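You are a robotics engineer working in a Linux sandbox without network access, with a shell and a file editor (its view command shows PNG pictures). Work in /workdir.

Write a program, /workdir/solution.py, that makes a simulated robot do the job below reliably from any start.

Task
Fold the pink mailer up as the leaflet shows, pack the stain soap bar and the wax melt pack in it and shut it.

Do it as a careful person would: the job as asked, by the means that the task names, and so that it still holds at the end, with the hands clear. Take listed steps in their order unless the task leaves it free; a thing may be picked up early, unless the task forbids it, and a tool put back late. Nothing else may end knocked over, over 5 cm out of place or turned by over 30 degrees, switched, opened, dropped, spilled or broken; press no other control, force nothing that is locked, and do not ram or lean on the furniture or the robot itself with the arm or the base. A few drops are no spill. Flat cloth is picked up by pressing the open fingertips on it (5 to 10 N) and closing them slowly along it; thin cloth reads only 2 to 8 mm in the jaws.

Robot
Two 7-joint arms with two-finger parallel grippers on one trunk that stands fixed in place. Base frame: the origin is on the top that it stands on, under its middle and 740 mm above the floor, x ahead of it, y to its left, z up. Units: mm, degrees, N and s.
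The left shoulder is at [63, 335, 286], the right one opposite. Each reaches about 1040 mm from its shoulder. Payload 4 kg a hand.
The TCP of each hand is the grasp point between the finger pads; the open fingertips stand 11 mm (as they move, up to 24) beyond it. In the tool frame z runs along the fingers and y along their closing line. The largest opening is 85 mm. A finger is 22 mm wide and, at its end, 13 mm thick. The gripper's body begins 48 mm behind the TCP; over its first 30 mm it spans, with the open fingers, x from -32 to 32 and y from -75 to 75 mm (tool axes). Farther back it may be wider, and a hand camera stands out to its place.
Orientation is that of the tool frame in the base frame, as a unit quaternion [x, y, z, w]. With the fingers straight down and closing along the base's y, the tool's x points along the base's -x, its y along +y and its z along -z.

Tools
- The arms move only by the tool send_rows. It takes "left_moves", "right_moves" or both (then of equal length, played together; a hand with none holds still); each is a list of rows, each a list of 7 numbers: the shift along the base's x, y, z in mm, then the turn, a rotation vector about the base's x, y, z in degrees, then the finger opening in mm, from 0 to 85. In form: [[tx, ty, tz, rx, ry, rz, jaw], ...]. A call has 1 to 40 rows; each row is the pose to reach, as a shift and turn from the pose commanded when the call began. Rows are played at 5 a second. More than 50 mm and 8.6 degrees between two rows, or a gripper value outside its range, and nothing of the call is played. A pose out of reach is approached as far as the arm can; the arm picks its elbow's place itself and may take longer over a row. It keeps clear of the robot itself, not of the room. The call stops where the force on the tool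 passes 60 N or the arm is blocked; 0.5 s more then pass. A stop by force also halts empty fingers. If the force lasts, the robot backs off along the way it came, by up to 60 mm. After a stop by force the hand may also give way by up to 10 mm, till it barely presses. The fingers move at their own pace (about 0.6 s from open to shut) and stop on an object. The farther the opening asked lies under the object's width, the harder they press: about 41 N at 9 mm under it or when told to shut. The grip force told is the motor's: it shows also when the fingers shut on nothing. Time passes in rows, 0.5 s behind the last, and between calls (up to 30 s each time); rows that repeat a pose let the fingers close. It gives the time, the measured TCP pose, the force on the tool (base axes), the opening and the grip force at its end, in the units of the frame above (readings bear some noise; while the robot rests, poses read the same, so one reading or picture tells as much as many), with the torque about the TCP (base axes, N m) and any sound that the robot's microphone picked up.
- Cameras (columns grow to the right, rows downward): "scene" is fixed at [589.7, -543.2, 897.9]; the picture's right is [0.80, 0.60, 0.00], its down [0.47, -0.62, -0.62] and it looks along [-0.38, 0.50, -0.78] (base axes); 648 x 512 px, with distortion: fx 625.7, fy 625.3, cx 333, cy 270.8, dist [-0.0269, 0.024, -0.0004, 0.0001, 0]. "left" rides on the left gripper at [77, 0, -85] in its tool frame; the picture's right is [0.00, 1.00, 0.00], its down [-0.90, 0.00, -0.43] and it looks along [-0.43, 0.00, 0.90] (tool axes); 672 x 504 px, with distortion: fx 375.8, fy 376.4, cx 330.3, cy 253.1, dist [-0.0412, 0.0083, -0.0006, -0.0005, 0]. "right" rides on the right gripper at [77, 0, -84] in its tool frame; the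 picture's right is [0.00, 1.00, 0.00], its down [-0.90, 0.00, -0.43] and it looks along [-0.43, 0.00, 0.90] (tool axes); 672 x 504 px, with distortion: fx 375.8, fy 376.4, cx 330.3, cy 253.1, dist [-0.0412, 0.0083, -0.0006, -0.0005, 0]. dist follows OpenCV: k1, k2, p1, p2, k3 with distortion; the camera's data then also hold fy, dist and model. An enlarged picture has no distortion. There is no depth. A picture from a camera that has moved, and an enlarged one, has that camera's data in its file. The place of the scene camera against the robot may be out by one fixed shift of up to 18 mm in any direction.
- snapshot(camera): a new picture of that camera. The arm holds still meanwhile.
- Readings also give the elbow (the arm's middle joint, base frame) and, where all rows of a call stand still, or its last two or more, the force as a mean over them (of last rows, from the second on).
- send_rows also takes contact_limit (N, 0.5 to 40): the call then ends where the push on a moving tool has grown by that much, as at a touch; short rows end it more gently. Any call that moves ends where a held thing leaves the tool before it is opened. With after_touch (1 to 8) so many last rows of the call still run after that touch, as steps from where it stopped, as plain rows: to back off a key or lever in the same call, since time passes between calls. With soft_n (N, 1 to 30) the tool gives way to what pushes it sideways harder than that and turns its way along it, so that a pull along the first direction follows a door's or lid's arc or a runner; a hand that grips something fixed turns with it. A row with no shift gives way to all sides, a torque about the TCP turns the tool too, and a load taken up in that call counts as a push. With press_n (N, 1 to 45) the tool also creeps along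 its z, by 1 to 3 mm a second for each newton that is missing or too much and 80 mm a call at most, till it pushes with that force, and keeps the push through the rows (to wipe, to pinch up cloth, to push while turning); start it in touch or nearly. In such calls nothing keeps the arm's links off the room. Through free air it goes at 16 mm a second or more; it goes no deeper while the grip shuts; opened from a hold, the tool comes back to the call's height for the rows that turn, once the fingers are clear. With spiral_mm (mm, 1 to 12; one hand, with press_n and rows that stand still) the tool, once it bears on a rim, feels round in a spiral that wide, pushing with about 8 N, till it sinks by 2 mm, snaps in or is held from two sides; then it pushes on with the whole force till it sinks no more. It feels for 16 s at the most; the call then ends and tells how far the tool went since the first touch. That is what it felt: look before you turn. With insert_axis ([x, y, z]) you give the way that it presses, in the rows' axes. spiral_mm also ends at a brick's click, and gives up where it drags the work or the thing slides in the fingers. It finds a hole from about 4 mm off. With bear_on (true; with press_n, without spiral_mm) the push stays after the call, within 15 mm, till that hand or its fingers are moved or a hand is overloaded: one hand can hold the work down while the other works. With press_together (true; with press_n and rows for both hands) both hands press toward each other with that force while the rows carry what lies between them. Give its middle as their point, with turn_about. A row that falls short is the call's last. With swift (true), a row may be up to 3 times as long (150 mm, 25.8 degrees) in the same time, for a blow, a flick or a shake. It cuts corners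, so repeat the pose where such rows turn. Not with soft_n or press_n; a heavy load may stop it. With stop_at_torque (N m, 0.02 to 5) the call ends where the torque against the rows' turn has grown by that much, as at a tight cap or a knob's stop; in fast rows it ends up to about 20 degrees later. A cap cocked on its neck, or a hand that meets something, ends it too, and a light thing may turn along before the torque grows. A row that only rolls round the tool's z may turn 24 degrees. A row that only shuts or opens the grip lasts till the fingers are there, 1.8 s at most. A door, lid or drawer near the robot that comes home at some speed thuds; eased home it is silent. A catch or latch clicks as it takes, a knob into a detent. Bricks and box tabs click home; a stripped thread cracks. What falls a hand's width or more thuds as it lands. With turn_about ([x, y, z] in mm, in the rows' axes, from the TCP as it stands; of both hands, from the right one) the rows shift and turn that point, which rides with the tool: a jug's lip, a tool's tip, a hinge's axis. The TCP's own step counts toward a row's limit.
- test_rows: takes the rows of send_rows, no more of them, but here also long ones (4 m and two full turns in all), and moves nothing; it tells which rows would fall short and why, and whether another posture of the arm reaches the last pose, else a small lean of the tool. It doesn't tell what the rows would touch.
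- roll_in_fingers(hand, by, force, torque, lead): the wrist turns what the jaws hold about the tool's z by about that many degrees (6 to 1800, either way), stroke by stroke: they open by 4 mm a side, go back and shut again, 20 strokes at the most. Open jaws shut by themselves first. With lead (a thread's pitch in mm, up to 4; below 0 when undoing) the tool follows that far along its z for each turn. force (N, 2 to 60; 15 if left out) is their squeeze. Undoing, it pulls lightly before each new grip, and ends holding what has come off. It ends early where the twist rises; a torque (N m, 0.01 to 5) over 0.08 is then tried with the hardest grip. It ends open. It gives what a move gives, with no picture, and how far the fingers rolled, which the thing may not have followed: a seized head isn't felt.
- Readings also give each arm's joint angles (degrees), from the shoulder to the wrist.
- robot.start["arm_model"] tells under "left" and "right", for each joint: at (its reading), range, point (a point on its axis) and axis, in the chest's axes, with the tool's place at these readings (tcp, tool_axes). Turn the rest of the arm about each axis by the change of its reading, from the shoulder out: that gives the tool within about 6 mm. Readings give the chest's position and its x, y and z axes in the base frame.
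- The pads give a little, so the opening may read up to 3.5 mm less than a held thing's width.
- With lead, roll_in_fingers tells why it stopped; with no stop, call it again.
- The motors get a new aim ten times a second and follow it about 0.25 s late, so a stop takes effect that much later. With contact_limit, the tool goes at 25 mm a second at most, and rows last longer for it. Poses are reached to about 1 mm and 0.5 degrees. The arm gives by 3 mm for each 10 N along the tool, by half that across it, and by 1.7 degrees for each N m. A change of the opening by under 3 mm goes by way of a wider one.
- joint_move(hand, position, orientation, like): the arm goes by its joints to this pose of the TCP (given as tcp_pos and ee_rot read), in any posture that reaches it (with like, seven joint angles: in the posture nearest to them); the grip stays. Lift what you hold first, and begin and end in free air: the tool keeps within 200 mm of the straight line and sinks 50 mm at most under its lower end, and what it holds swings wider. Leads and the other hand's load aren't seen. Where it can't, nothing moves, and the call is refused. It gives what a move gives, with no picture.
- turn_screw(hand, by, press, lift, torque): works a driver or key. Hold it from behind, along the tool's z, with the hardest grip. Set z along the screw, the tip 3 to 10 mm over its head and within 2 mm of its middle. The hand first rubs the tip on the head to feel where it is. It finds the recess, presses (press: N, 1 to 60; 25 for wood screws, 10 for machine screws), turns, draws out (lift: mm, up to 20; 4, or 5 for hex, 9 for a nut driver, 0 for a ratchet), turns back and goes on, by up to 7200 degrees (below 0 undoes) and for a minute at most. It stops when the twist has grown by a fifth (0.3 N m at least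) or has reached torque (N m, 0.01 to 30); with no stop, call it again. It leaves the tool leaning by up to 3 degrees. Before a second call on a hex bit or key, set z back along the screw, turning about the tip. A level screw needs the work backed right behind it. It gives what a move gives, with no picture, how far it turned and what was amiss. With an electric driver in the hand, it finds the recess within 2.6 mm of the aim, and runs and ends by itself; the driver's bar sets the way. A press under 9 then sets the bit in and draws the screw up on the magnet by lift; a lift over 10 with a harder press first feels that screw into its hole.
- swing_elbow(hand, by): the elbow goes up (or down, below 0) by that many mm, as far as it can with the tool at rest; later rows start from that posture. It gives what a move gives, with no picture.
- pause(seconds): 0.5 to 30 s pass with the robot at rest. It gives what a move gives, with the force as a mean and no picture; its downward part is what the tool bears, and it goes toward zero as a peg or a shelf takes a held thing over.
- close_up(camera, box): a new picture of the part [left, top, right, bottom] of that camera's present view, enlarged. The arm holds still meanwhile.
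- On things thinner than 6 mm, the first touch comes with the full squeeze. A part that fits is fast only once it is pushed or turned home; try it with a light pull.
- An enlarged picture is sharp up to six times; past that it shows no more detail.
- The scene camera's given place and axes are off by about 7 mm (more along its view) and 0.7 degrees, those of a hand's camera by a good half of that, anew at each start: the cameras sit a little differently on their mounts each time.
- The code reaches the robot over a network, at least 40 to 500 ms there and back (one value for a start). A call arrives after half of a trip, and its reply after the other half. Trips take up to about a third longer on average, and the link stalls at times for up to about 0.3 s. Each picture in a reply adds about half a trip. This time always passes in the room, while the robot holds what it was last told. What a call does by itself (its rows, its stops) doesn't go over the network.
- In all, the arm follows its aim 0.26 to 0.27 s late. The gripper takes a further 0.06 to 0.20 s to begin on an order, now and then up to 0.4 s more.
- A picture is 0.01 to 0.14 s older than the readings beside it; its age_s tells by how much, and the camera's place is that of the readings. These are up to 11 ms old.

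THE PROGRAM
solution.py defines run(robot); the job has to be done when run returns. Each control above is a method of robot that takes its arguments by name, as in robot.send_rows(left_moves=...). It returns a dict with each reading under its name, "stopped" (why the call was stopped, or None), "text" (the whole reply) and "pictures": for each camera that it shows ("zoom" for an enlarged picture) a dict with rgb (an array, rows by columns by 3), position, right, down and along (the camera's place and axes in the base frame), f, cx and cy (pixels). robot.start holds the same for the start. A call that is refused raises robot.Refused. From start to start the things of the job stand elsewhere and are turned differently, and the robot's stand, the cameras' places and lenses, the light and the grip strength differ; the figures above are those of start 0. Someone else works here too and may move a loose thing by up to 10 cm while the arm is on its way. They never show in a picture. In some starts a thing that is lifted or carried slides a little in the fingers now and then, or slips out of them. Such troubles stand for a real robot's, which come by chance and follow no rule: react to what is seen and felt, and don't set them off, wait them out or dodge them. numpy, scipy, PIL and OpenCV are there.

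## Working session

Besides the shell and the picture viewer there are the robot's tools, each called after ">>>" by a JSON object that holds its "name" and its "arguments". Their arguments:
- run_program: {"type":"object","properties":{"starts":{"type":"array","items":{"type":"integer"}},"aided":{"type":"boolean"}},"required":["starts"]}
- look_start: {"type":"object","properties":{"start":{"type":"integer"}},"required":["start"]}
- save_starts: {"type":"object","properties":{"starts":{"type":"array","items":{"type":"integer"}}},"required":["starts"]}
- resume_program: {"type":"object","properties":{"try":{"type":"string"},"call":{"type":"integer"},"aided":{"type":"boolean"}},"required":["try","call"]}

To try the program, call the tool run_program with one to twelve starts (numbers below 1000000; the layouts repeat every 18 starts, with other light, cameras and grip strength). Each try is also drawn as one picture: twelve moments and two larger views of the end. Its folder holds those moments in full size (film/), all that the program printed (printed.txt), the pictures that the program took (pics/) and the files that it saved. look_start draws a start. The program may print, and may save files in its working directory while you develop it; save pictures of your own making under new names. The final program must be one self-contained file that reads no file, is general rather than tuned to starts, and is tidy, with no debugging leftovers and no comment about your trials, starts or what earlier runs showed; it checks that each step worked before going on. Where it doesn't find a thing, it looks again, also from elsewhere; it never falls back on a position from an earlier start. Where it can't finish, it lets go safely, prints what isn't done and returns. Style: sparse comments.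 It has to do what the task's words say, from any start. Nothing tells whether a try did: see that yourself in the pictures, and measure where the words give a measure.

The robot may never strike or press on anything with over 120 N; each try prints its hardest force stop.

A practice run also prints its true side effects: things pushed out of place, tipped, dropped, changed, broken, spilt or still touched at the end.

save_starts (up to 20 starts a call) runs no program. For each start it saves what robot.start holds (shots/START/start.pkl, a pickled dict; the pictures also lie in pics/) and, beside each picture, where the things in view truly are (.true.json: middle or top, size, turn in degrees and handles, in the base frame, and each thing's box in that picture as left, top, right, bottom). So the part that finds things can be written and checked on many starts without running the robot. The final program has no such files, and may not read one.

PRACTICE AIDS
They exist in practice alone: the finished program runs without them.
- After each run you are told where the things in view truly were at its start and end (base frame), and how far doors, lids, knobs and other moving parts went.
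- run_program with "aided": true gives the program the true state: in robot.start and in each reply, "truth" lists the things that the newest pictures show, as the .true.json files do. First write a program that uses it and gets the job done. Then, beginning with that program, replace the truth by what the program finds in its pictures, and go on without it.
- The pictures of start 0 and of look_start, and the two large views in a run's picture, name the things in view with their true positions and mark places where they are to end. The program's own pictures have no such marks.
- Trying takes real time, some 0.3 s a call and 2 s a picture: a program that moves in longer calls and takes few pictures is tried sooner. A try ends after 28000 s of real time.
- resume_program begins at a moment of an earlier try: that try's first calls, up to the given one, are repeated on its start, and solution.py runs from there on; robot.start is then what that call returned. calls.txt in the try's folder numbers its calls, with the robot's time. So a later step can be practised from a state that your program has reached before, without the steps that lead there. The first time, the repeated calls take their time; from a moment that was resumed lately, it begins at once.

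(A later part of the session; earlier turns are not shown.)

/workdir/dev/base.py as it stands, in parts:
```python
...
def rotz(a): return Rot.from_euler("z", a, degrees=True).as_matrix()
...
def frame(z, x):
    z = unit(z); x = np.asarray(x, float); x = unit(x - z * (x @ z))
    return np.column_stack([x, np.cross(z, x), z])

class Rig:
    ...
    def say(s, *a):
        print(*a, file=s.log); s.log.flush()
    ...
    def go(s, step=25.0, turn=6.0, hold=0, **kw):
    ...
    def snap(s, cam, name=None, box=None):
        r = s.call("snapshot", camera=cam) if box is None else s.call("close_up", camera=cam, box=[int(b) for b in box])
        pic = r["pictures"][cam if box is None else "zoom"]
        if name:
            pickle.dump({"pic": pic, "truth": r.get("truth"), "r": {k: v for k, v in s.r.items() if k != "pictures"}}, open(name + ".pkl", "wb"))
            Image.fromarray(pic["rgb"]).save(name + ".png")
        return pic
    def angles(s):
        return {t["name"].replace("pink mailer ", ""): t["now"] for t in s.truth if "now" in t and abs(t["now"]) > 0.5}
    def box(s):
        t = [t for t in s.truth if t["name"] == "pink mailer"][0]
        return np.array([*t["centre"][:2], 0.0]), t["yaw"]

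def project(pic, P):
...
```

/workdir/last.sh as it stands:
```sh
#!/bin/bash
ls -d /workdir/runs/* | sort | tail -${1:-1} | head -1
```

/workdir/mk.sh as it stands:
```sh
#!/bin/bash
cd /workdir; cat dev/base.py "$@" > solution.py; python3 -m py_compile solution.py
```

>>> {"name": "run_program", "arguments": {"starts": [14], "aided": true}}

```text
start 14: the program ran to its end; ended at 91 s after 50 calls; force stops 0; side effects: none; picture: runs/010_start14/film.png
truly, at the start (base frame, mm): pink mailer middle [385.0, 150.0, 2.0], turned 6.0 degrees; stain soap bar middle [656.0, 527.0, 10.0], turned 117.0 degrees; pink mailer inside top [385.0, 154.0, 3.0], turned 6.0 degrees; wax melt pack middle [176.0, -29.0, 10.0], turned 12.0 degrees; pink mailer front wall middle [396.0, 61.0, 2.0], turned to 0.0 degrees (shut 90.0, open 0.0); pink mailer left front ear middle [275.0, 48.0, 2.0], turned to -0.0 degrees (shut 90.0, open 0.0); pink mailer right front ear middle [516.0, 75.0, 2.0], turned to -0.0 degrees (shut 90.0, open 0.0); pink mailer left outer wall middle [256.0, 136.0, 2.0], turned to -0.0 degrees (shut 90.0, open 0.0); leaflet middle [302.0, 579.0, 133.0], turned 34.0 degrees; pink mailer left wall top middle [222.0, 132.0, 2.0], turned to 0.0 degrees (shut 90.0, open 0.0); pink mailer right outer wall middle [515.0, 165.0, 2.0], turned to -0.0 degrees (shut 90.0, open 0.0); pink mailer left inner wall middle [188.0, 128.0, 2.0], turned to 0.0 degrees (shut 90.0, open 0.0); pink mailer back wall middle [375.0, 240.0, 2.0], turned to -0.0 degrees (shut 90.0, open 0.0); pink mailer right wall top middle [549.0, 169.0, 2.0], turned to 0.0 degrees (shut 90.0, open 0.0); pink mailer left back ear middle [255.0, 225.0, 2.0], turned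 to 0.0 degrees (shut 90.0, open 0.0); pink mailer right inner wall middle [583.0, 173.0, 2.0], turned to 0.0 degrees (shut 90.0, open 0.0)
truly, at the end (base frame, mm): pink mailer middle [415.0, 167.0, 2.0], turned 15.0 degrees; stain soap bar middle [656.0, 527.0, 10.0], turned 117.0 degrees; pink mailer inside top [414.0, 171.0, 3.0], turned 15.0 degrees; wax melt pack middle [176.0, -29.0, 10.0], turned 12.0 degrees; pink mailer back wall middle [391.0, 254.0, 2.0], turned to 0.0 degrees (shut 90.0, open 0.0); pink mailer front wall middle [438.0, 80.0, 2.0], turned to 0.1 degrees (shut 90.0, open 0.0); pink mailer right back ear middle [509.0, 284.0, 2.0], turned to 0.3 degrees (shut 90.0, open 0.0); pink mailer right outer wall middle [540.0, 200.0, 2.0], turned to 0.0 degrees (shut 90.0, open 0.0); pink mailer left back ear middle [275.0, 221.0, 2.0], turned to 0.1 degrees (shut 90.0, open 0.0); pink mailer left outer wall middle [289.0, 133.0, 2.0], turned to 0.0 degrees (shut 90.0, open 0.0); pink mailer lid middle [368.0, 340.0, 2.0], turned to -0.0 degrees (shut 90.0, open 0.0); pink mailer right wall top middle [574.0, 210.0, 2.0], turned to -0.0 degrees (shut 90.0, open 0.0); pink mailer right front ear middle [555.0, 112.0, 2.0], turned to 0.3 degrees (shut 90.0, open 0.0); pink mailer left wall top middle [256.0, 124.0, 2.0], turned to 0.0 degrees (shut 90.0, open 0.0); pink mailer right lid wing middle [475.0, 369.0, 2.0], turned to 0.2 degrees (shut 90.0, open 0.0); pink mailer left front ear middle [321.0, 49.0, 2.0], turned to 0.1 degrees (shut 90.0, open 0.0)
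truly, parts that move: pink mailer front wall turns from 90 (shut) to 0 (open) degrees: 0 at the start, 0 to 0.2 on the way, 0.1 at the end; pink mailer left front ear turns from 90 (shut) to 0 (open) degrees: -0 at the start, -0 to 0.1 on the way, 0.1 at the end; pink mailer right front ear turns from 90 (shut) to 0 (open) degrees: -0 at the start, -0 to 0.3 on the way, 0.3 at the end; pink mailer left outer wall turns from 90 (shut) to 0 (open) degrees: -0 at the start, -0 to 0.5 on the way, 0 at the end; pink mailer left wall top turns from 90 (shut) to 0 (open) degrees: 0 at the start, -0.1 to 0 on the way, 0 at the end; pink mailer right outer wall turns from 90 (shut) to 0 (open) degrees: -0 at the start, -0 to 0.1 on the way, 0 at the end; pink mailer left inner wall turns from 90 (shut) to 0 (open) degrees: 0 at the start, 0 to 0 on the way, 0 at the end; pink mailer back wall turns from 90 (shut) to 0 (open) degrees: -0 at the start, -0 to -0 on the way, 0 at the end
```

```bash
cd /workdir; grep -E "RES|stop|reach" $(./last.sh)/log.txt | grep -v "as much as" | cut -c1-200
```

```text
RES closed [  0.8 -54.6   0.1] [  2. -28.] -2.3 [0.4, 5.1, 5.9]
    ['stopped in row 1 (right hand): the held thing left the tool; the commanded pose is now the measured one']
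RES open25 [ 2.5 56.7 -0.1] [ 4. 39.] 10.5 [-3.4, -8.1, 23.8]
RES lean y [  1.3 -57.1  -0.4] [  7. -30.] -5.9 [-0.5, 2.9, 7.5]
    ['stopped in row 2 (right hand): the held thing left the tool; the commanded pose is now the measured one']
RES half plain [ 1.2 58.3  0.2] [ 5. 31.] 5.9 [-2.5, -6.4, 16.6]
RES open fast [  0.8 -55.2  -0.8] [  6. -30.] -7.0 [-1.4, 3.2, 10.3]
    ['stopped in row 1 (right hand): the held thing left the tool; the commanded pose is now the measured one']
RES open slow [ 1.6 57.5 -0.1] [ 2. 32.] 9.3 [-0.8, -2.1, 7.1]
RES open4 [  0.2 -59.1  -0.1] [  3. -21.] -3.5 [0.3, 1.7, 4.0]
RES lean x [-0.8 58.6  0.7] [ 1. 24.] 1.7 [-0.3, -0.8, 3.2]
```

```bash
cd /workdir
cat > dev/lib.py <<'EOF'

BASE = {"left": np.array([60.0, 330.0]), "right": np.array([60.0, -330.0])}
DOWN = frame([0, 0, -1], [1, 0, 0])
def wrap(a): return (a + 180.0) % 360.0 - 180.0
def reach(jaw):
    return 11 + 0.942 * (np.sqrt(57.15 ** 2 - (jaw / 2 - 5) ** 2) - 43.13)
def orient(psi, lean):
    return Rot.from_rotvec([-lean[1], lean[0], 0], degrees=True).as_matrix() @ rotz(psi) @ DOWN
def angles_of(R):
    up = -R[:, 2]; t = np.degrees(np.arccos(np.clip(up[2], -1, 1))); n = np.hypot(up[0], up[1])
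    lean = up[:2] / n * t if n > 1e-9 else np.zeros(2)
    x = orient(0, lean).T @ R[:, 0]
    return np.degrees(np.arctan2(-x[1], x[0])), lean
def azimuth(h, p, R):
    d = (p - 309.5 * R[:, 2])[:2] - BASE[h]
    return np.degrees(np.arctan2(d[1], d[0]))

class Frame:
    def __init__(s, c, yaw):
        s.c = np.array([c[0], c[1], 0.0]); s.yaw = yaw; s.B = rotz(yaw)
    def world(s, P): return np.asarray(P, float) @ s.B.T + s.c
    def local(s, P): return (np.asarray(P, float) - s.c) @ s.B
    def __call__(s, u, v, z, cam, lean=(0, 0), jaw=0, off=(0, 0)):
        R = s.B @ orient(cam, lean)
        return s.world([u, v, z]) - R @ np.array([off[0], off[1], reach(jaw)]), R, jaw

class Bot(Rig):
    def unwrapped(s, h):
        p, R = s.cmd[h]; psi, lean = angles_of(R); az = azimuth(h, p, R)
        q = s.r[h + "_joint angles"]
        roll = q[6] + q[4] * np.cos(np.radians(q[5]))
        return az - roll + wrap(psi - az + roll), lean
    def route(s, h, goal, z):
        """Up to height z (of the TCP), across with the wrist turning the way its range allows, and down."""
        p0, R0 = s.cmd[h]; p1, R1, jaw = goal
        a0, l0 = s.unwrapped(h); a1, l1 = angles_of(R1); az = azimuth(h, p1, R1)
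        a1 = az + wrap(a1 - az)
        A = np.array([p0[0], p0[1], max(z, p0[2])]); B = np.array([p1[0], p1[1], max(z, p1[2])])
        n = int(np.ceil(max(np.linalg.norm(B - A) / 46, (abs(a1 - a0) + np.linalg.norm(l1 - l0)) / 8.3, 1)))
        up = [(p0 + (A - p0) * t, R0, s.jaw[h]) for t in np.linspace(0, 1, int(np.ceil((A[2] - p0[2]) / 40)) + 1)[1:]]
        over = [(A + (B - A) * t, orient(a0 + (a1 - a0) * t, l0 + (l1 - l0) * t), jaw) for t in np.linspace(0, 1, n + 1)[1:]]
        down = [(B + (p1 - B) * t, R1, jaw) for t in np.linspace(0, 1, int(np.ceil((B[2] - p1[2]) / 35)) + 1)[1:]]
        return up + over + down
    def transit(s, z=150, **goals):
        return s.go(step=49, turn=8.5, **{h: s.route(h, g, z) for h, g in goals.items()})
    def press(s, h, goal, force=28):
        """From just above, come down on goal and keep bearing on it."""
        p, R, jaw = goal
        s.go(**{h: [(p - [0, 0, 3], R, jaw)]}, step=5)
        return s.go(**{h: [s.cmd[h]]}, hold=3, press_n=force, bear_on=True)
    def frame_true(s):
        t = {x["name"].replace("pink mailer ", ""): x for x in s.truth}
        known = {"front wall": (0, -59), "back wall": (0, 59), "left outer wall": (-98, 0), "right outer wall": (98, 0)}
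        c, yaw = s.box()
        ax = [np.degrees(np.arctan2(*t[n]["axis"][1::-1])) + d for n, d in (("back wall", 0), ("front wall", 180), ("left outer wall", -90), ("right outer wall", 90)) if n in t]
        if ax: yaw = yaw + 0.5 * np.mean(wrap(np.array(ax) - yaw))
        cs = [c] + [np.array([*t[n]["pivot"][:2], 0]) - rotz(yaw) @ np.array([*k, 0]) for n, k in known.items() if n in t]
        return Frame(np.mean(cs, 0), yaw)
    def look(s, name=None, cam="scene", half=300):
        if cam == "scene" and name:
            q = project(SCENE, s.box()[0] + [0, 0, 70]); k = SCENE["f"] / np.linalg.norm(SCENE["position"] - s.box()[0]) * half
            s.snap("scene", name, [max(0, q[0] - k), max(0, q[1] - k * .79), min(647, q[0] + k), min(511, q[1] + k * .79)])
        else: s.snap(cam, name)
        F = s.frame_true(); s.say("  ==", name, s.angles(), F.c[:2].round(1), round(F.yaw, 1), "tilt", [t["tilt"] for t in s.truth if t["name"] == "pink mailer"])
        return F
EOF
python3 - <<'EOF'
import pickle,numpy as np
p=pickle.load(open('/workdir/shots/10/start.pkl','rb'))['pictures']['scene']
open('/workdir/dev/sc10.py','w').write("SCENE = dict("+", ".join(f"{k}=np.array({p[k].tolist()})" for k in('position','right','down','along'))+f", f={p['f']}, cx={p['cx']}, cy={p['cy']})\n")
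EOF
cat > dev/e7.py <<'EOF'
def drag(g, h, goal, gyaw, sign):
    for k in range(7):
        F = g.look()
        d = np.array([*goal, 0]) - F.c; a = wrap(gyaw - F.yaw)
        if abs(a) > 90 and a * sign < 0: a += sign * 360
        if np.linalg.norm(d) < 12 and abs(a) < 4: break
        turn = np.clip(a / 0.52, -230, 230); shift = d / 0.66
        shift *= min(1, 110 / np.linalg.norm(shift))
        p0 = F.c - 0.17 * shift
        az = azimuth(h, p0, DOWN); W = Frame([0, 0], 0)
        g.transit(z=30, **{h: W(*p0[:2], 10, az - turn / 2, jaw=80)})
        g.go(**{h: [W(*p0[:2], -2, az - turn / 2, jaw=80)]}, step=6)
        n = int(np.ceil(max(abs(turn) / 8.3, np.linalg.norm(shift) / 20)))
        g.go(**{h: [W(*(p0 + shift * t)[:2], -2, az - turn / 2 + turn * t, jaw=80) for t in np.linspace(0, 1, n + 1)]}, step=49, turn=8.5, press_n=25)
        g.say("   free truth", g.box())
        g.go(**{h: [(g.cmd[h][0] + [0, 0, 20], g.cmd[h][1])]})
def run(robot):
    g = Bot(robot)
    W = Frame([0, 0], 0)
    g.transit(z=250, right=W(400, -480, 280, 0))
    drag(g, "left", (275, -25), -90, -1)
    g.look("a0")
EOF
./mk.sh dev/lib.py dev/sc10.py dev/e7.py
```

```text
(no output)
```

>>> {"name": "run_program", "arguments": {"starts": [10], "aided": true}}

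```text
start 10: the program ran to its end; ended at 111 s after 40 calls; force stops 1, the hardest at 60 N; side effects: gift box is still touched; gift box left side is still touched; picture: runs/011_start10/film.png
truly, at the start (base frame, mm): pink mailer middle [214.0, 93.0, 2.0], turned 112.0 degrees; stain soap bar middle [166.0, 394.0, 10.0], turned -157.0 degrees; pink mailer inside top [210.0, 92.0, 3.0], turned 112.0 degrees; wax melt pack middle [89.0, -202.0, 10.0], turned -3.0 degrees; pink mailer left front ear middle [343.0, 15.0, 2.0], turned to -0.0 degrees (shut 90.0, open 0.0); pink mailer front wall middle [298.0, 128.0, 2.0], turned to 0.0 degrees (shut 90.0, open 0.0); pink mailer left outer wall middle [264.0, -27.0, 2.0], turned to -0.0 degrees (shut 90.0, open 0.0); pink mailer left wall top middle [277.0, -59.0, 2.0], turned to 0.0 degrees (shut 90.0, open 0.0); pink mailer left inner wall middle [290.0, -91.0, 2.0], turned to 0.0 degrees (shut 90.0, open 0.0); pink mailer left back ear middle [178.0, -53.0, 2.0], turned to 0.0 degrees (shut 90.0, open 0.0); pink mailer right front ear middle [250.0, 239.0, 2.0], turned to -0.0 degrees (shut 90.0, open 0.0); pink mailer back wall middle [130.0, 59.0, 2.0], turned to -0.0 degrees (shut 90.0, open 0.0); pink mailer right outer wall middle [165.0, 213.0, 2.0], turned to -0.0 degrees (shut 90.0, open 0.0); pink mailer right wall top middle [151.0, 246.0, 2.0], turned to 0.0 degrees (shut 90.0, open 0.0); pink mailer left lid wing middle [90.0, -77.0, 2.0], turned to 0.0 degrees (shut 90.0, open 0.0)
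truly, at the end (base frame, mm): pink mailer middle [295.0, 51.0, 2.0], turned 71.0 degrees; stain soap bar middle [166.0, 394.0, 10.0], turned -157.0 degrees; pink mailer inside top [292.0, 53.0, 3.0], turned 71.0 degrees; wax melt pack middle [89.0, -202.0, 10.0], turned -3.0 degrees; pink mailer left outer wall middle [252.0, -71.0, 2.0], turned to 0.0 degrees (shut 90.0, open 0.0); pink mailer left wall top middle [240.0, -104.0, 2.0], turned to 0.2 degrees (shut 90.0, open 0.0); pink mailer left front ear middle [339.0, -93.0, 2.0], turned to 0.1 degrees (shut 90.0, open 0.0); pink mailer left back ear middle [171.0, -33.0, 2.0], turned to 0.9 degrees (shut 90.0, open 0.0); pink mailer front wall middle [380.0, 21.0, 2.0], turned to 0.1 degrees (shut 90.0, open 0.0); pink mailer left inner wall middle [229.0, -136.0, 2.0], turned to -0.0 degrees (shut 90.0, open 0.0); pink mailer back wall middle [210.0, 82.0, 2.0], turned to 0.0 degrees (shut 90.0, open 0.0); pink mailer left lid wing middle [89.0, 7.0, 2.0], turned to 0.6 degrees (shut 90.0, open 0.0); pink mailer lid middle [126.0, 111.0, 2.0], turned to -0.0 degrees (shut 90.0, open 0.0); pink mailer right outer wall middle [339.0, 174.0, 2.0], turned to 0.1 degrees (shut 90.0, open 0.0); pink mailer right front ear middle [420.0, 136.0, 2.0], turned to 0.6 degrees (shut 90.0, open 0.0); pink mailer right back ear middle [252.0, 195.0, 2.0], turned to 0.6 degrees (shut 90.0, open 0.0)
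truly, parts that move: pink mailer left front ear turns from 90 (shut) to 0 (open) degrees: -0 at the start, -0 to 1.2 on the way, 0.1 at the end; pink mailer front wall turns from 90 (shut) to 0 (open) degrees: 0 at the start, 0 to 0.7 on the way, 0.1 at the end; pink mailer left outer wall turns from 90 (shut) to 0 (open) degrees: -0 at the start, -0 to 0.4 on the way, 0 at the end; pink mailer left wall top turns from 90 (shut) to 0 (open) degrees: 0 at the start, -0.1 to 0.2 on the way, 0.2 at the end; pink mailer left inner wall turns from 90 (shut) to 0 (open) degrees: 0 at the start, 0 to 0.1 on the way, -0 at the end; pink mailer left back ear turns from 90 (shut) to 0 (open) degrees: 0 at the start, 0 to 1.3 on the way, 0.9 at the end; pink mailer right front ear turns from 90 (shut) to 0 (open) degrees: -0 at the start, -0 to 0.8 on the way, 0.6 at the end; pink mailer back wall turns from 90 (shut) to 0 (open) degrees: -0 at the start, -0 to 0.2 on the way, 0 at the end
```

```bash
cd /workdir; cat $(./last.sh)/log.txt | cut -c1-170
```

```text
#1 t=4.1 right at [386.8, -213.1, 315.3] err [-13.2 266.9  11.3] F [0.4, 1.2, -0.3] w 0.0 q [-23, 64, -126, 98, 56, 117, 175]
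    ['right hand out of reach, approached as far as the arm can: row 11 (row 11: joint 6, 7 at its end (1 is at the shoulder); short by 7.0 mm and 3.0 degre']
  == None {} [214.5  92.9] 112.2 tilt [0]
#3 t=8.4 left at [205.1, 109.6, 22.3] err [-0.8  0.1 -0.6] F [-0.1, -0.3, -0.5] w 80.2 q [60, 32, 5, 140, -17, 8, -98]
#4 t=9.6 left at [205.8, 109.4, 14.6] err [-0.1 -0.1  3.7] F [0.0, 0.6, 11.1] w 82.1 q [59, 33, 4, 141, -17, 6, -97]
#5 t=16.5 left at [253.9, 13.4, -11.7] err [ -2.3   1.8 -22.6] F [-5.2, 6.4, 23.7] w 87.8 q [31, 50, -40, 120, 64, 34, 53]
   free truth (array([239.,  80.,   0.]), 103.0)
#6 t=18.2 left at [255.2, 11.9, 1.8] err [ 1.3 -1.5 -6.5] F [-0.3, 0.8, 9.6] w 86.9 q [30, 49, -42, 120, 61, 36, 56]
  == None {} [239.2  80. ] 102.9 tilt [0]
#8 t=19.9 left at [255.0, 12.0, 20.4] err [ 21.8 -85.7  -2.5] F [0.5, -0.2, -0.4] w 80.4 q [28, 47, -44, 120, 57, 37, 57]
    ['stopped in row 3 (left hand): the held thing left the tool; the commanded pose is now the measured one']
#9 t=25.1 left at [234.7, 96.1, 14.6] err [ 1.5 -1.6  3.7] F [2.8, -2.6, 9.1] w 82.1 q [12, 55, -62, 135, 80, 48, 165]
#10 t=26.7 left at [218.8, 69.1, 14.7] err [-49.9  75.5   3.8] F [1.0, 1.9, 10.8] w 80.0 q [9, 63, -71, 132, 80, 54, 177]
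    ['left hand out of reach, approached as far as the arm can: row 4 (row 4: joint 7 at its end (1 is at the shoulder); short by 3.0 mm and 6.0 degrees)', 'stops so far:
   free truth (array([227.,  63.,   0.]), 103.0)
#11 t=28.1 left at [219.0, 69.1, 31.7] err [ 0.2  0.  -3. ] F [-0.2, -0.1, -0.5] w 80.0 q [6, 74, -86, 132, 80, 71, 175]
    ['stops so far: 1, the hardest at 60 N']
  == None {'front wall': 0.7, 'right back ear': 1.3, 'left back ear': 1.3, 'left front ear': 1.2} [226.6  62.6] 103.2 tilt [0]
#13 t=37.3 left at [217.7, 77.9, 27.8] err [ 0.   0.  -2.7] F [0.5, 0.3, -0.1] w 80.0 q [27, 40, -42, 133, 60, 28, -135]
    ['stops so far: 1, the hardest at 60 N']
#14 t=39.2 left at [217.3, 79.1, 20.3] err [-0.3  0.1 -2.6] F [0.1, -0.5, -0.2] w 80.0 q [41, 36, -21, 134, 45, 17, -160]
    ['stops so far: 1, the hardest at 60 N']
#15 t=40.4 left at [217.6, 78.5, 14.0] err [ 0.  -0.5  3.1] F [-1.4, -0.1, 16.5] w 83.6 q [44, 36, -18, 134, 42, 15, -158]
    ['stops so far: 1, the hardest at 60 N']
#16 t=47.3 left at [268.2, -16.8, -11.7] err [ -2.6   0.5 -22.6] F [-6.1, 4.8, 23.9] w 87.8 q [23, 62, -57, 114, 73, 51, 48]
    ['stops so far: 1, the hardest at 60 N']
   free truth (array([249.,  52.,   0.]), 95.0)
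#17 t=49.0 left at [270.8, -17.9, 1.4] err [ 2.6 -1.1 -6.9] F [-0.4, 0.1, 5.7] w 86.7 q [22, 60, -59, 114, 71, 52, 51]
    ['stops so far: 1, the hardest at 60 N']
  == None {'left front ear': 0.9, 'left back ear': 0.9, 'left lid wing': 0.6, 'right back ear': 0.9} [249.4  52.2] 95.1 tilt [0]
#19 t=50.6 left at [270.5, -17.7, 14.6] err [ 27.  -87.6  -8.3] F [0.3, -0.2, 1.9] w 82.4 q [22, 59, -60, 114, 69, 53, 52]
    ['stops so far: 1, the hardest at 60 N', 'stopped in row 3 (left hand): the held thing left the tool; the commanded pose is now the measured one']
#20 t=55.7 left at [245.3, 68.8, 14.5] err [ 1.8 -1.1  3.6] F [3.1, -1.7, 11.7] w 82.4 q [10, 66, -74, 130, 81, 63, 165]
    ['stops so far: 1, the hardest at 60 N']
#21 t=57.3 left at [244.1, 62.3, 9.4] err [-34.   96.8  -1.5] F [-1.4, -2.5, 10.5] w 86.7 q [9, 76, -82, 129, 84, 75, 177]
    ['left hand out of reach, approached as far as the arm can: row 3 (row 3: joint 7 at its end (1 is at the shoulder); short by 2.0 mm and 4.0 degrees)', 'stops so far:
   free truth (array([250.,  74.,   0.]), 88.0)
#22 t=58.5 left at [244.8, 66.6, 21.2] err [ 0.7  4.3 -8.2] F [-0.4, 0.4, -0.3] w 82.3 q [9, 88, -95, 129, 85, 93, 175]
    ['stops so far: 1, the hardest at 60 N', 'stopped in row 1 (left hand): the held thing left the tool; the commanded pose is now the measured one']
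  == None {'front wall': 0.7, 'left back ear': 0.7, 'left front ear': 0.6, 'right back ear': 0.6, 'right front ear': 0.8} [251.  75.] 88.1 tilt [0]
#24 t=67.7 left at [246.6, 88.2, 30.9] err [ 0.2 -0.9  0.9] F [0.0, -0.1, 0.6] w 80.4 q [6, 62, -74, 131, 77, 60, -136]
    ['stops so far: 1, the hardest at 60 N']
#25 t=70.2 left at [246.7, 92.1, 23.6] err [ 0.1 -1.1  0.7] F [-0.6, 0.1, 0.0] w 80.4 q [25, 39, -37, 133, 60, 26, -176]
    ['stops so far: 1, the hardest at 60 N']
#26 t=71.5 left at [247.1, 92.1, 14.6] err [ 0.5 -1.1  3.7] F [-0.1, 1.0, 10.6] w 82.3 q [29, 39, -31, 133, 60, 22, -175]
    ['stops so far: 1, the hardest at 60 N']
#27 t=78.3 left at [273.8, -14.2, -11.7] err [  1.5  -0.4 -22.6] F [-2.4, 7.6, 24.0] w 88.1 q [21, 65, -62, 114, 75, 56, 43]
    ['stops so far: 1, the hardest at 60 N']
   free truth (array([270.,  58.,   0.]), 78.0)
#28 t=79.9 left at [272.6, -14.9, 1.5] err [-1.2 -0.7 -6.8] F [-0.1, 1.9, 6.8] w 86.5 q [20, 63, -63, 113, 73, 57, 45]
    ['stops so far: 1, the hardest at 60 N']
  == None {'left back ear': 0.7, 'right front ear': 0.8, 'right back ear': 0.6} [270.4  58. ] 78.2 tilt [0]
#30 t=81.5 left at [273.1, -14.3, 18.0] err [  3.7 -91.   -4.9] F [0.3, -0.1, 0.0] w 81.3 q [20, 62, -65, 113, 70, 58, 46]
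    ['stops so far: 1, the hardest at 60 N', 'stopped in row 3 (left hand): the held thing left the tool; the commanded pose is now the measured one']
#31 t=86.7 left at [270.1, 74.7, 15.2] err [ 0.7 -2.   4.3] F [0.4, -0.7, 9.8] w 80.9 q [5, 70, -77, 127, 81, 68, 168]
    ['stops so far: 1, the hardest at 60 N']
#32 t=88.4 left at [268.6, 68.0, 11.1] err [ -6.9 101.2   0.2] F [-2.1, -3.6, 13.4] w 86.1 q [5, 82, -87, 127, 85, 82, 177]
    ['left hand out of reach, approached as far as the arm can: row 3 (row 3: joint 7 at its end (1 is at the shoulder); short by 2.0 mm and 5.0 degrees)', 'stops so far:
   free truth (array([282.,  64.,   0.]), 78.0)
#33 t=89.7 left at [269.4, 70.6, 24.3] err [ 0.8  2.6 -6.8] F [-0.3, 0.0, 1.2] w 85.2 q [5, 89, -97, 126, 85, 94, 176]
    ['stops so far: 1, the hardest at 60 N', 'stopped in row 1 (left hand): the held thing left the tool; the commanded pose is now the measured one']
  == None {'front wall': 0.6, 'right back ear': 0.6, 'left back ear': 1.0, 'right front ear': 0.6, 'left front ear': 0.8} [282.8  65.6] 78.0 tilt [0]
#35 t=98.9 left at [282.1, 82.3, 30.0] err [-0.   0.1  0. ] F [-0.1, 0.2, 0.1] w 80.5 q [2, 68, -79, 126, 78, 68, -135]
    ['stops so far: 1, the hardest at 60 N']
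#36 t=101.5 left at [284.6, 84.9, 22.7] err [ 0.2  0.7 -0.2] F [0.4, 0.2, 0.6] w 80.5 q [16, 44, -44, 127, 62, 34, -175]
    ['stops so far: 1, the hardest at 60 N']
#37 t=102.7 left at [285.1, 84.9, 14.7] err [0.7 0.7 3.8] F [-1.0, 1.1, 9.9] w 82.2 q [19, 44, -40, 127, 61, 31, -174]
    ['stops so far: 1, the hardest at 60 N']
#38 t=109.6 left at [276.8, -24.4, -11.9] err [  1.8   1.  -22.8] F [-1.1, 8.0, 24.9] w 88.2 q [20, 67, -64, 112, 76, 59, 39]
    ['stops so far: 1, the hardest at 60 N']
   free truth (array([296.,  52.,   0.]), 71.0)
#39 t=110.9 left at [274.3, -25.8, 0.0] err [-2.5 -1.4 -8.1] F [0.0, 2.3, 8.3] w 88.2 q [20, 66, -65, 112, 74, 60, 41]
    ['stops so far: 1, the hardest at 60 N', 'stopped in row 1 (left hand): the held thing left the tool; the commanded pose is now the measured one']
  == a0 {'left back ear': 0.9, 'left lid wing': 0.6, 'right front ear': 0.6, 'right back ear': 0.6} [295.4  51.4] 70.8 tilt [0]
```

```bash
cd /workdir && ls -la . dev runs pics | head -100
```

```text
.:
total 56
drwxr-xr-x  8 agent agent  4096 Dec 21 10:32 .
drwxr-xr-x 22 root  root   4096 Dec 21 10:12 ..
drwxr-xr-x  2 agent agent  4096 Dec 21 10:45 __pycache__
drwxr-xr-x  2 agent agent  4096 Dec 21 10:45 dev
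-rwxr-xr-x  1 agent agent    67 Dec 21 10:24 last.sh
-rwxr-xr-x  1 agent agent    95 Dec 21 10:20 mk.sh
drwxr-xr-x  2 agent agent  4096 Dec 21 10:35 pics
drwxr-xr-x 17 agent agent  4096 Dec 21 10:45 runs
drwxr-xr-x 20 agent agent  4096 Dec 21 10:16 shots
-rw-r--r--  1 agent agent 10390 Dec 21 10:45 solution.py
drwxr-xr-x  3 agent agent  4096 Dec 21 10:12 start0

dev:
total 64
drwxr-xr-x 2 agent agent 4096 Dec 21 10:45 .
drwxr-xr-x 8 agent agent 4096 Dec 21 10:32 ..
-rw-r--r-- 1 agent agent 5165 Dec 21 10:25 base.py
-rw-r--r-- 1 agent agent 1333 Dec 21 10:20 e1.py
-rw-r--r-- 1 agent agent 1507 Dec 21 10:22 e2.py
-rw-r--r-- 1 agent agent 1921 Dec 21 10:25 e3.py
-rw-r--r-- 1 agent agent 1498 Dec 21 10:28 e4.py
-rw-r--r-- 1 agent agent  709 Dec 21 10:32 e5.py
-rw-r--r-- 1 agent agent 1518 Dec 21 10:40 e6.py
-rw-r--r-- 1 agent agent 1092 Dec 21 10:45 e7.py
-rw-r--r-- 1 agent agent 3923 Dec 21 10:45 lib.py
-rw-r--r-- 1 agent agent 1399 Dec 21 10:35 maps.py
-rw-r--r-- 1 agent agent  489 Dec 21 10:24 mont.py
-rw-r--r-- 1 agent agent  888 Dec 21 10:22 rect.py
-rw-r--r-- 1 agent agent  210 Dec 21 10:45 sc10.py

pics:
total 15832
drwxr-xr-x 2 agent agent    4096 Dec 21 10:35 .
drwxr-xr-x 8 agent agent    4096 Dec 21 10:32 ..
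-rw-r--r-- 1 agent agent 1577205 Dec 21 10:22 g.png
-rw-r--r-- 1 agent agent 1379790 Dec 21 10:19 lf.png
-rw-r--r-- 1 agent agent 1939082 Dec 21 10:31 m.png
-rw-r--r-- 1 agent agent 3945070 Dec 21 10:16 m0.png
-rw-r--r-- 1 agent agent 4017881 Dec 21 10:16 m1.png
-rw-r--r-- 1 agent agent 2170360 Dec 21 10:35 maps.png
-rw-r--r-- 1 agent agent 1162561 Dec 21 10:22 rect.png

runs:
total 68
drwxr-xr-x 17 agent agent 4096 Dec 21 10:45 .
drwxr-xr-x  8 agent agent 4096 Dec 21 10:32 ..
drwxr-xr-x  3 agent agent 4096 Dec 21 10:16 002_start1
drwxr-xr-x  4 agent agent 4096 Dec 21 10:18 003_start14
drwxr-xr-x  4 agent agent 4096 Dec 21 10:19 004_start1
drwxr-xr-x  4 agent agent 4096 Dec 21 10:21 005_start14
drwxr-xr-x  4 agent agent 4096 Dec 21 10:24 006_start14
drwxr-xr-x  4 agent agent 4096 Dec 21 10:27 007_start14
drwxr-xr-x  4 agent agent 4096 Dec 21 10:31 008_start14
drwxr-xr-x  4 agent agent 4096 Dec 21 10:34 009_start10
drwxr-xr-x  4 agent agent 4096 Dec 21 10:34 009_start15
drwxr-xr-x  4 agent agent 4096 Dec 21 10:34 009_start17
drwxr-xr-x  4 agent agent 4096 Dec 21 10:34 009_start2
drwxr-xr-x  4 agent agent 4096 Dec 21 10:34 009_start3
drwxr-xr-x  4 agent agent 4096 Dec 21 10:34 009_start5
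drwxr-xr-x  4 agent agent 4096 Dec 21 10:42 010_start14
drwxr-xr-x  4 agent agent 4096 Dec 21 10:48 011_start10
```

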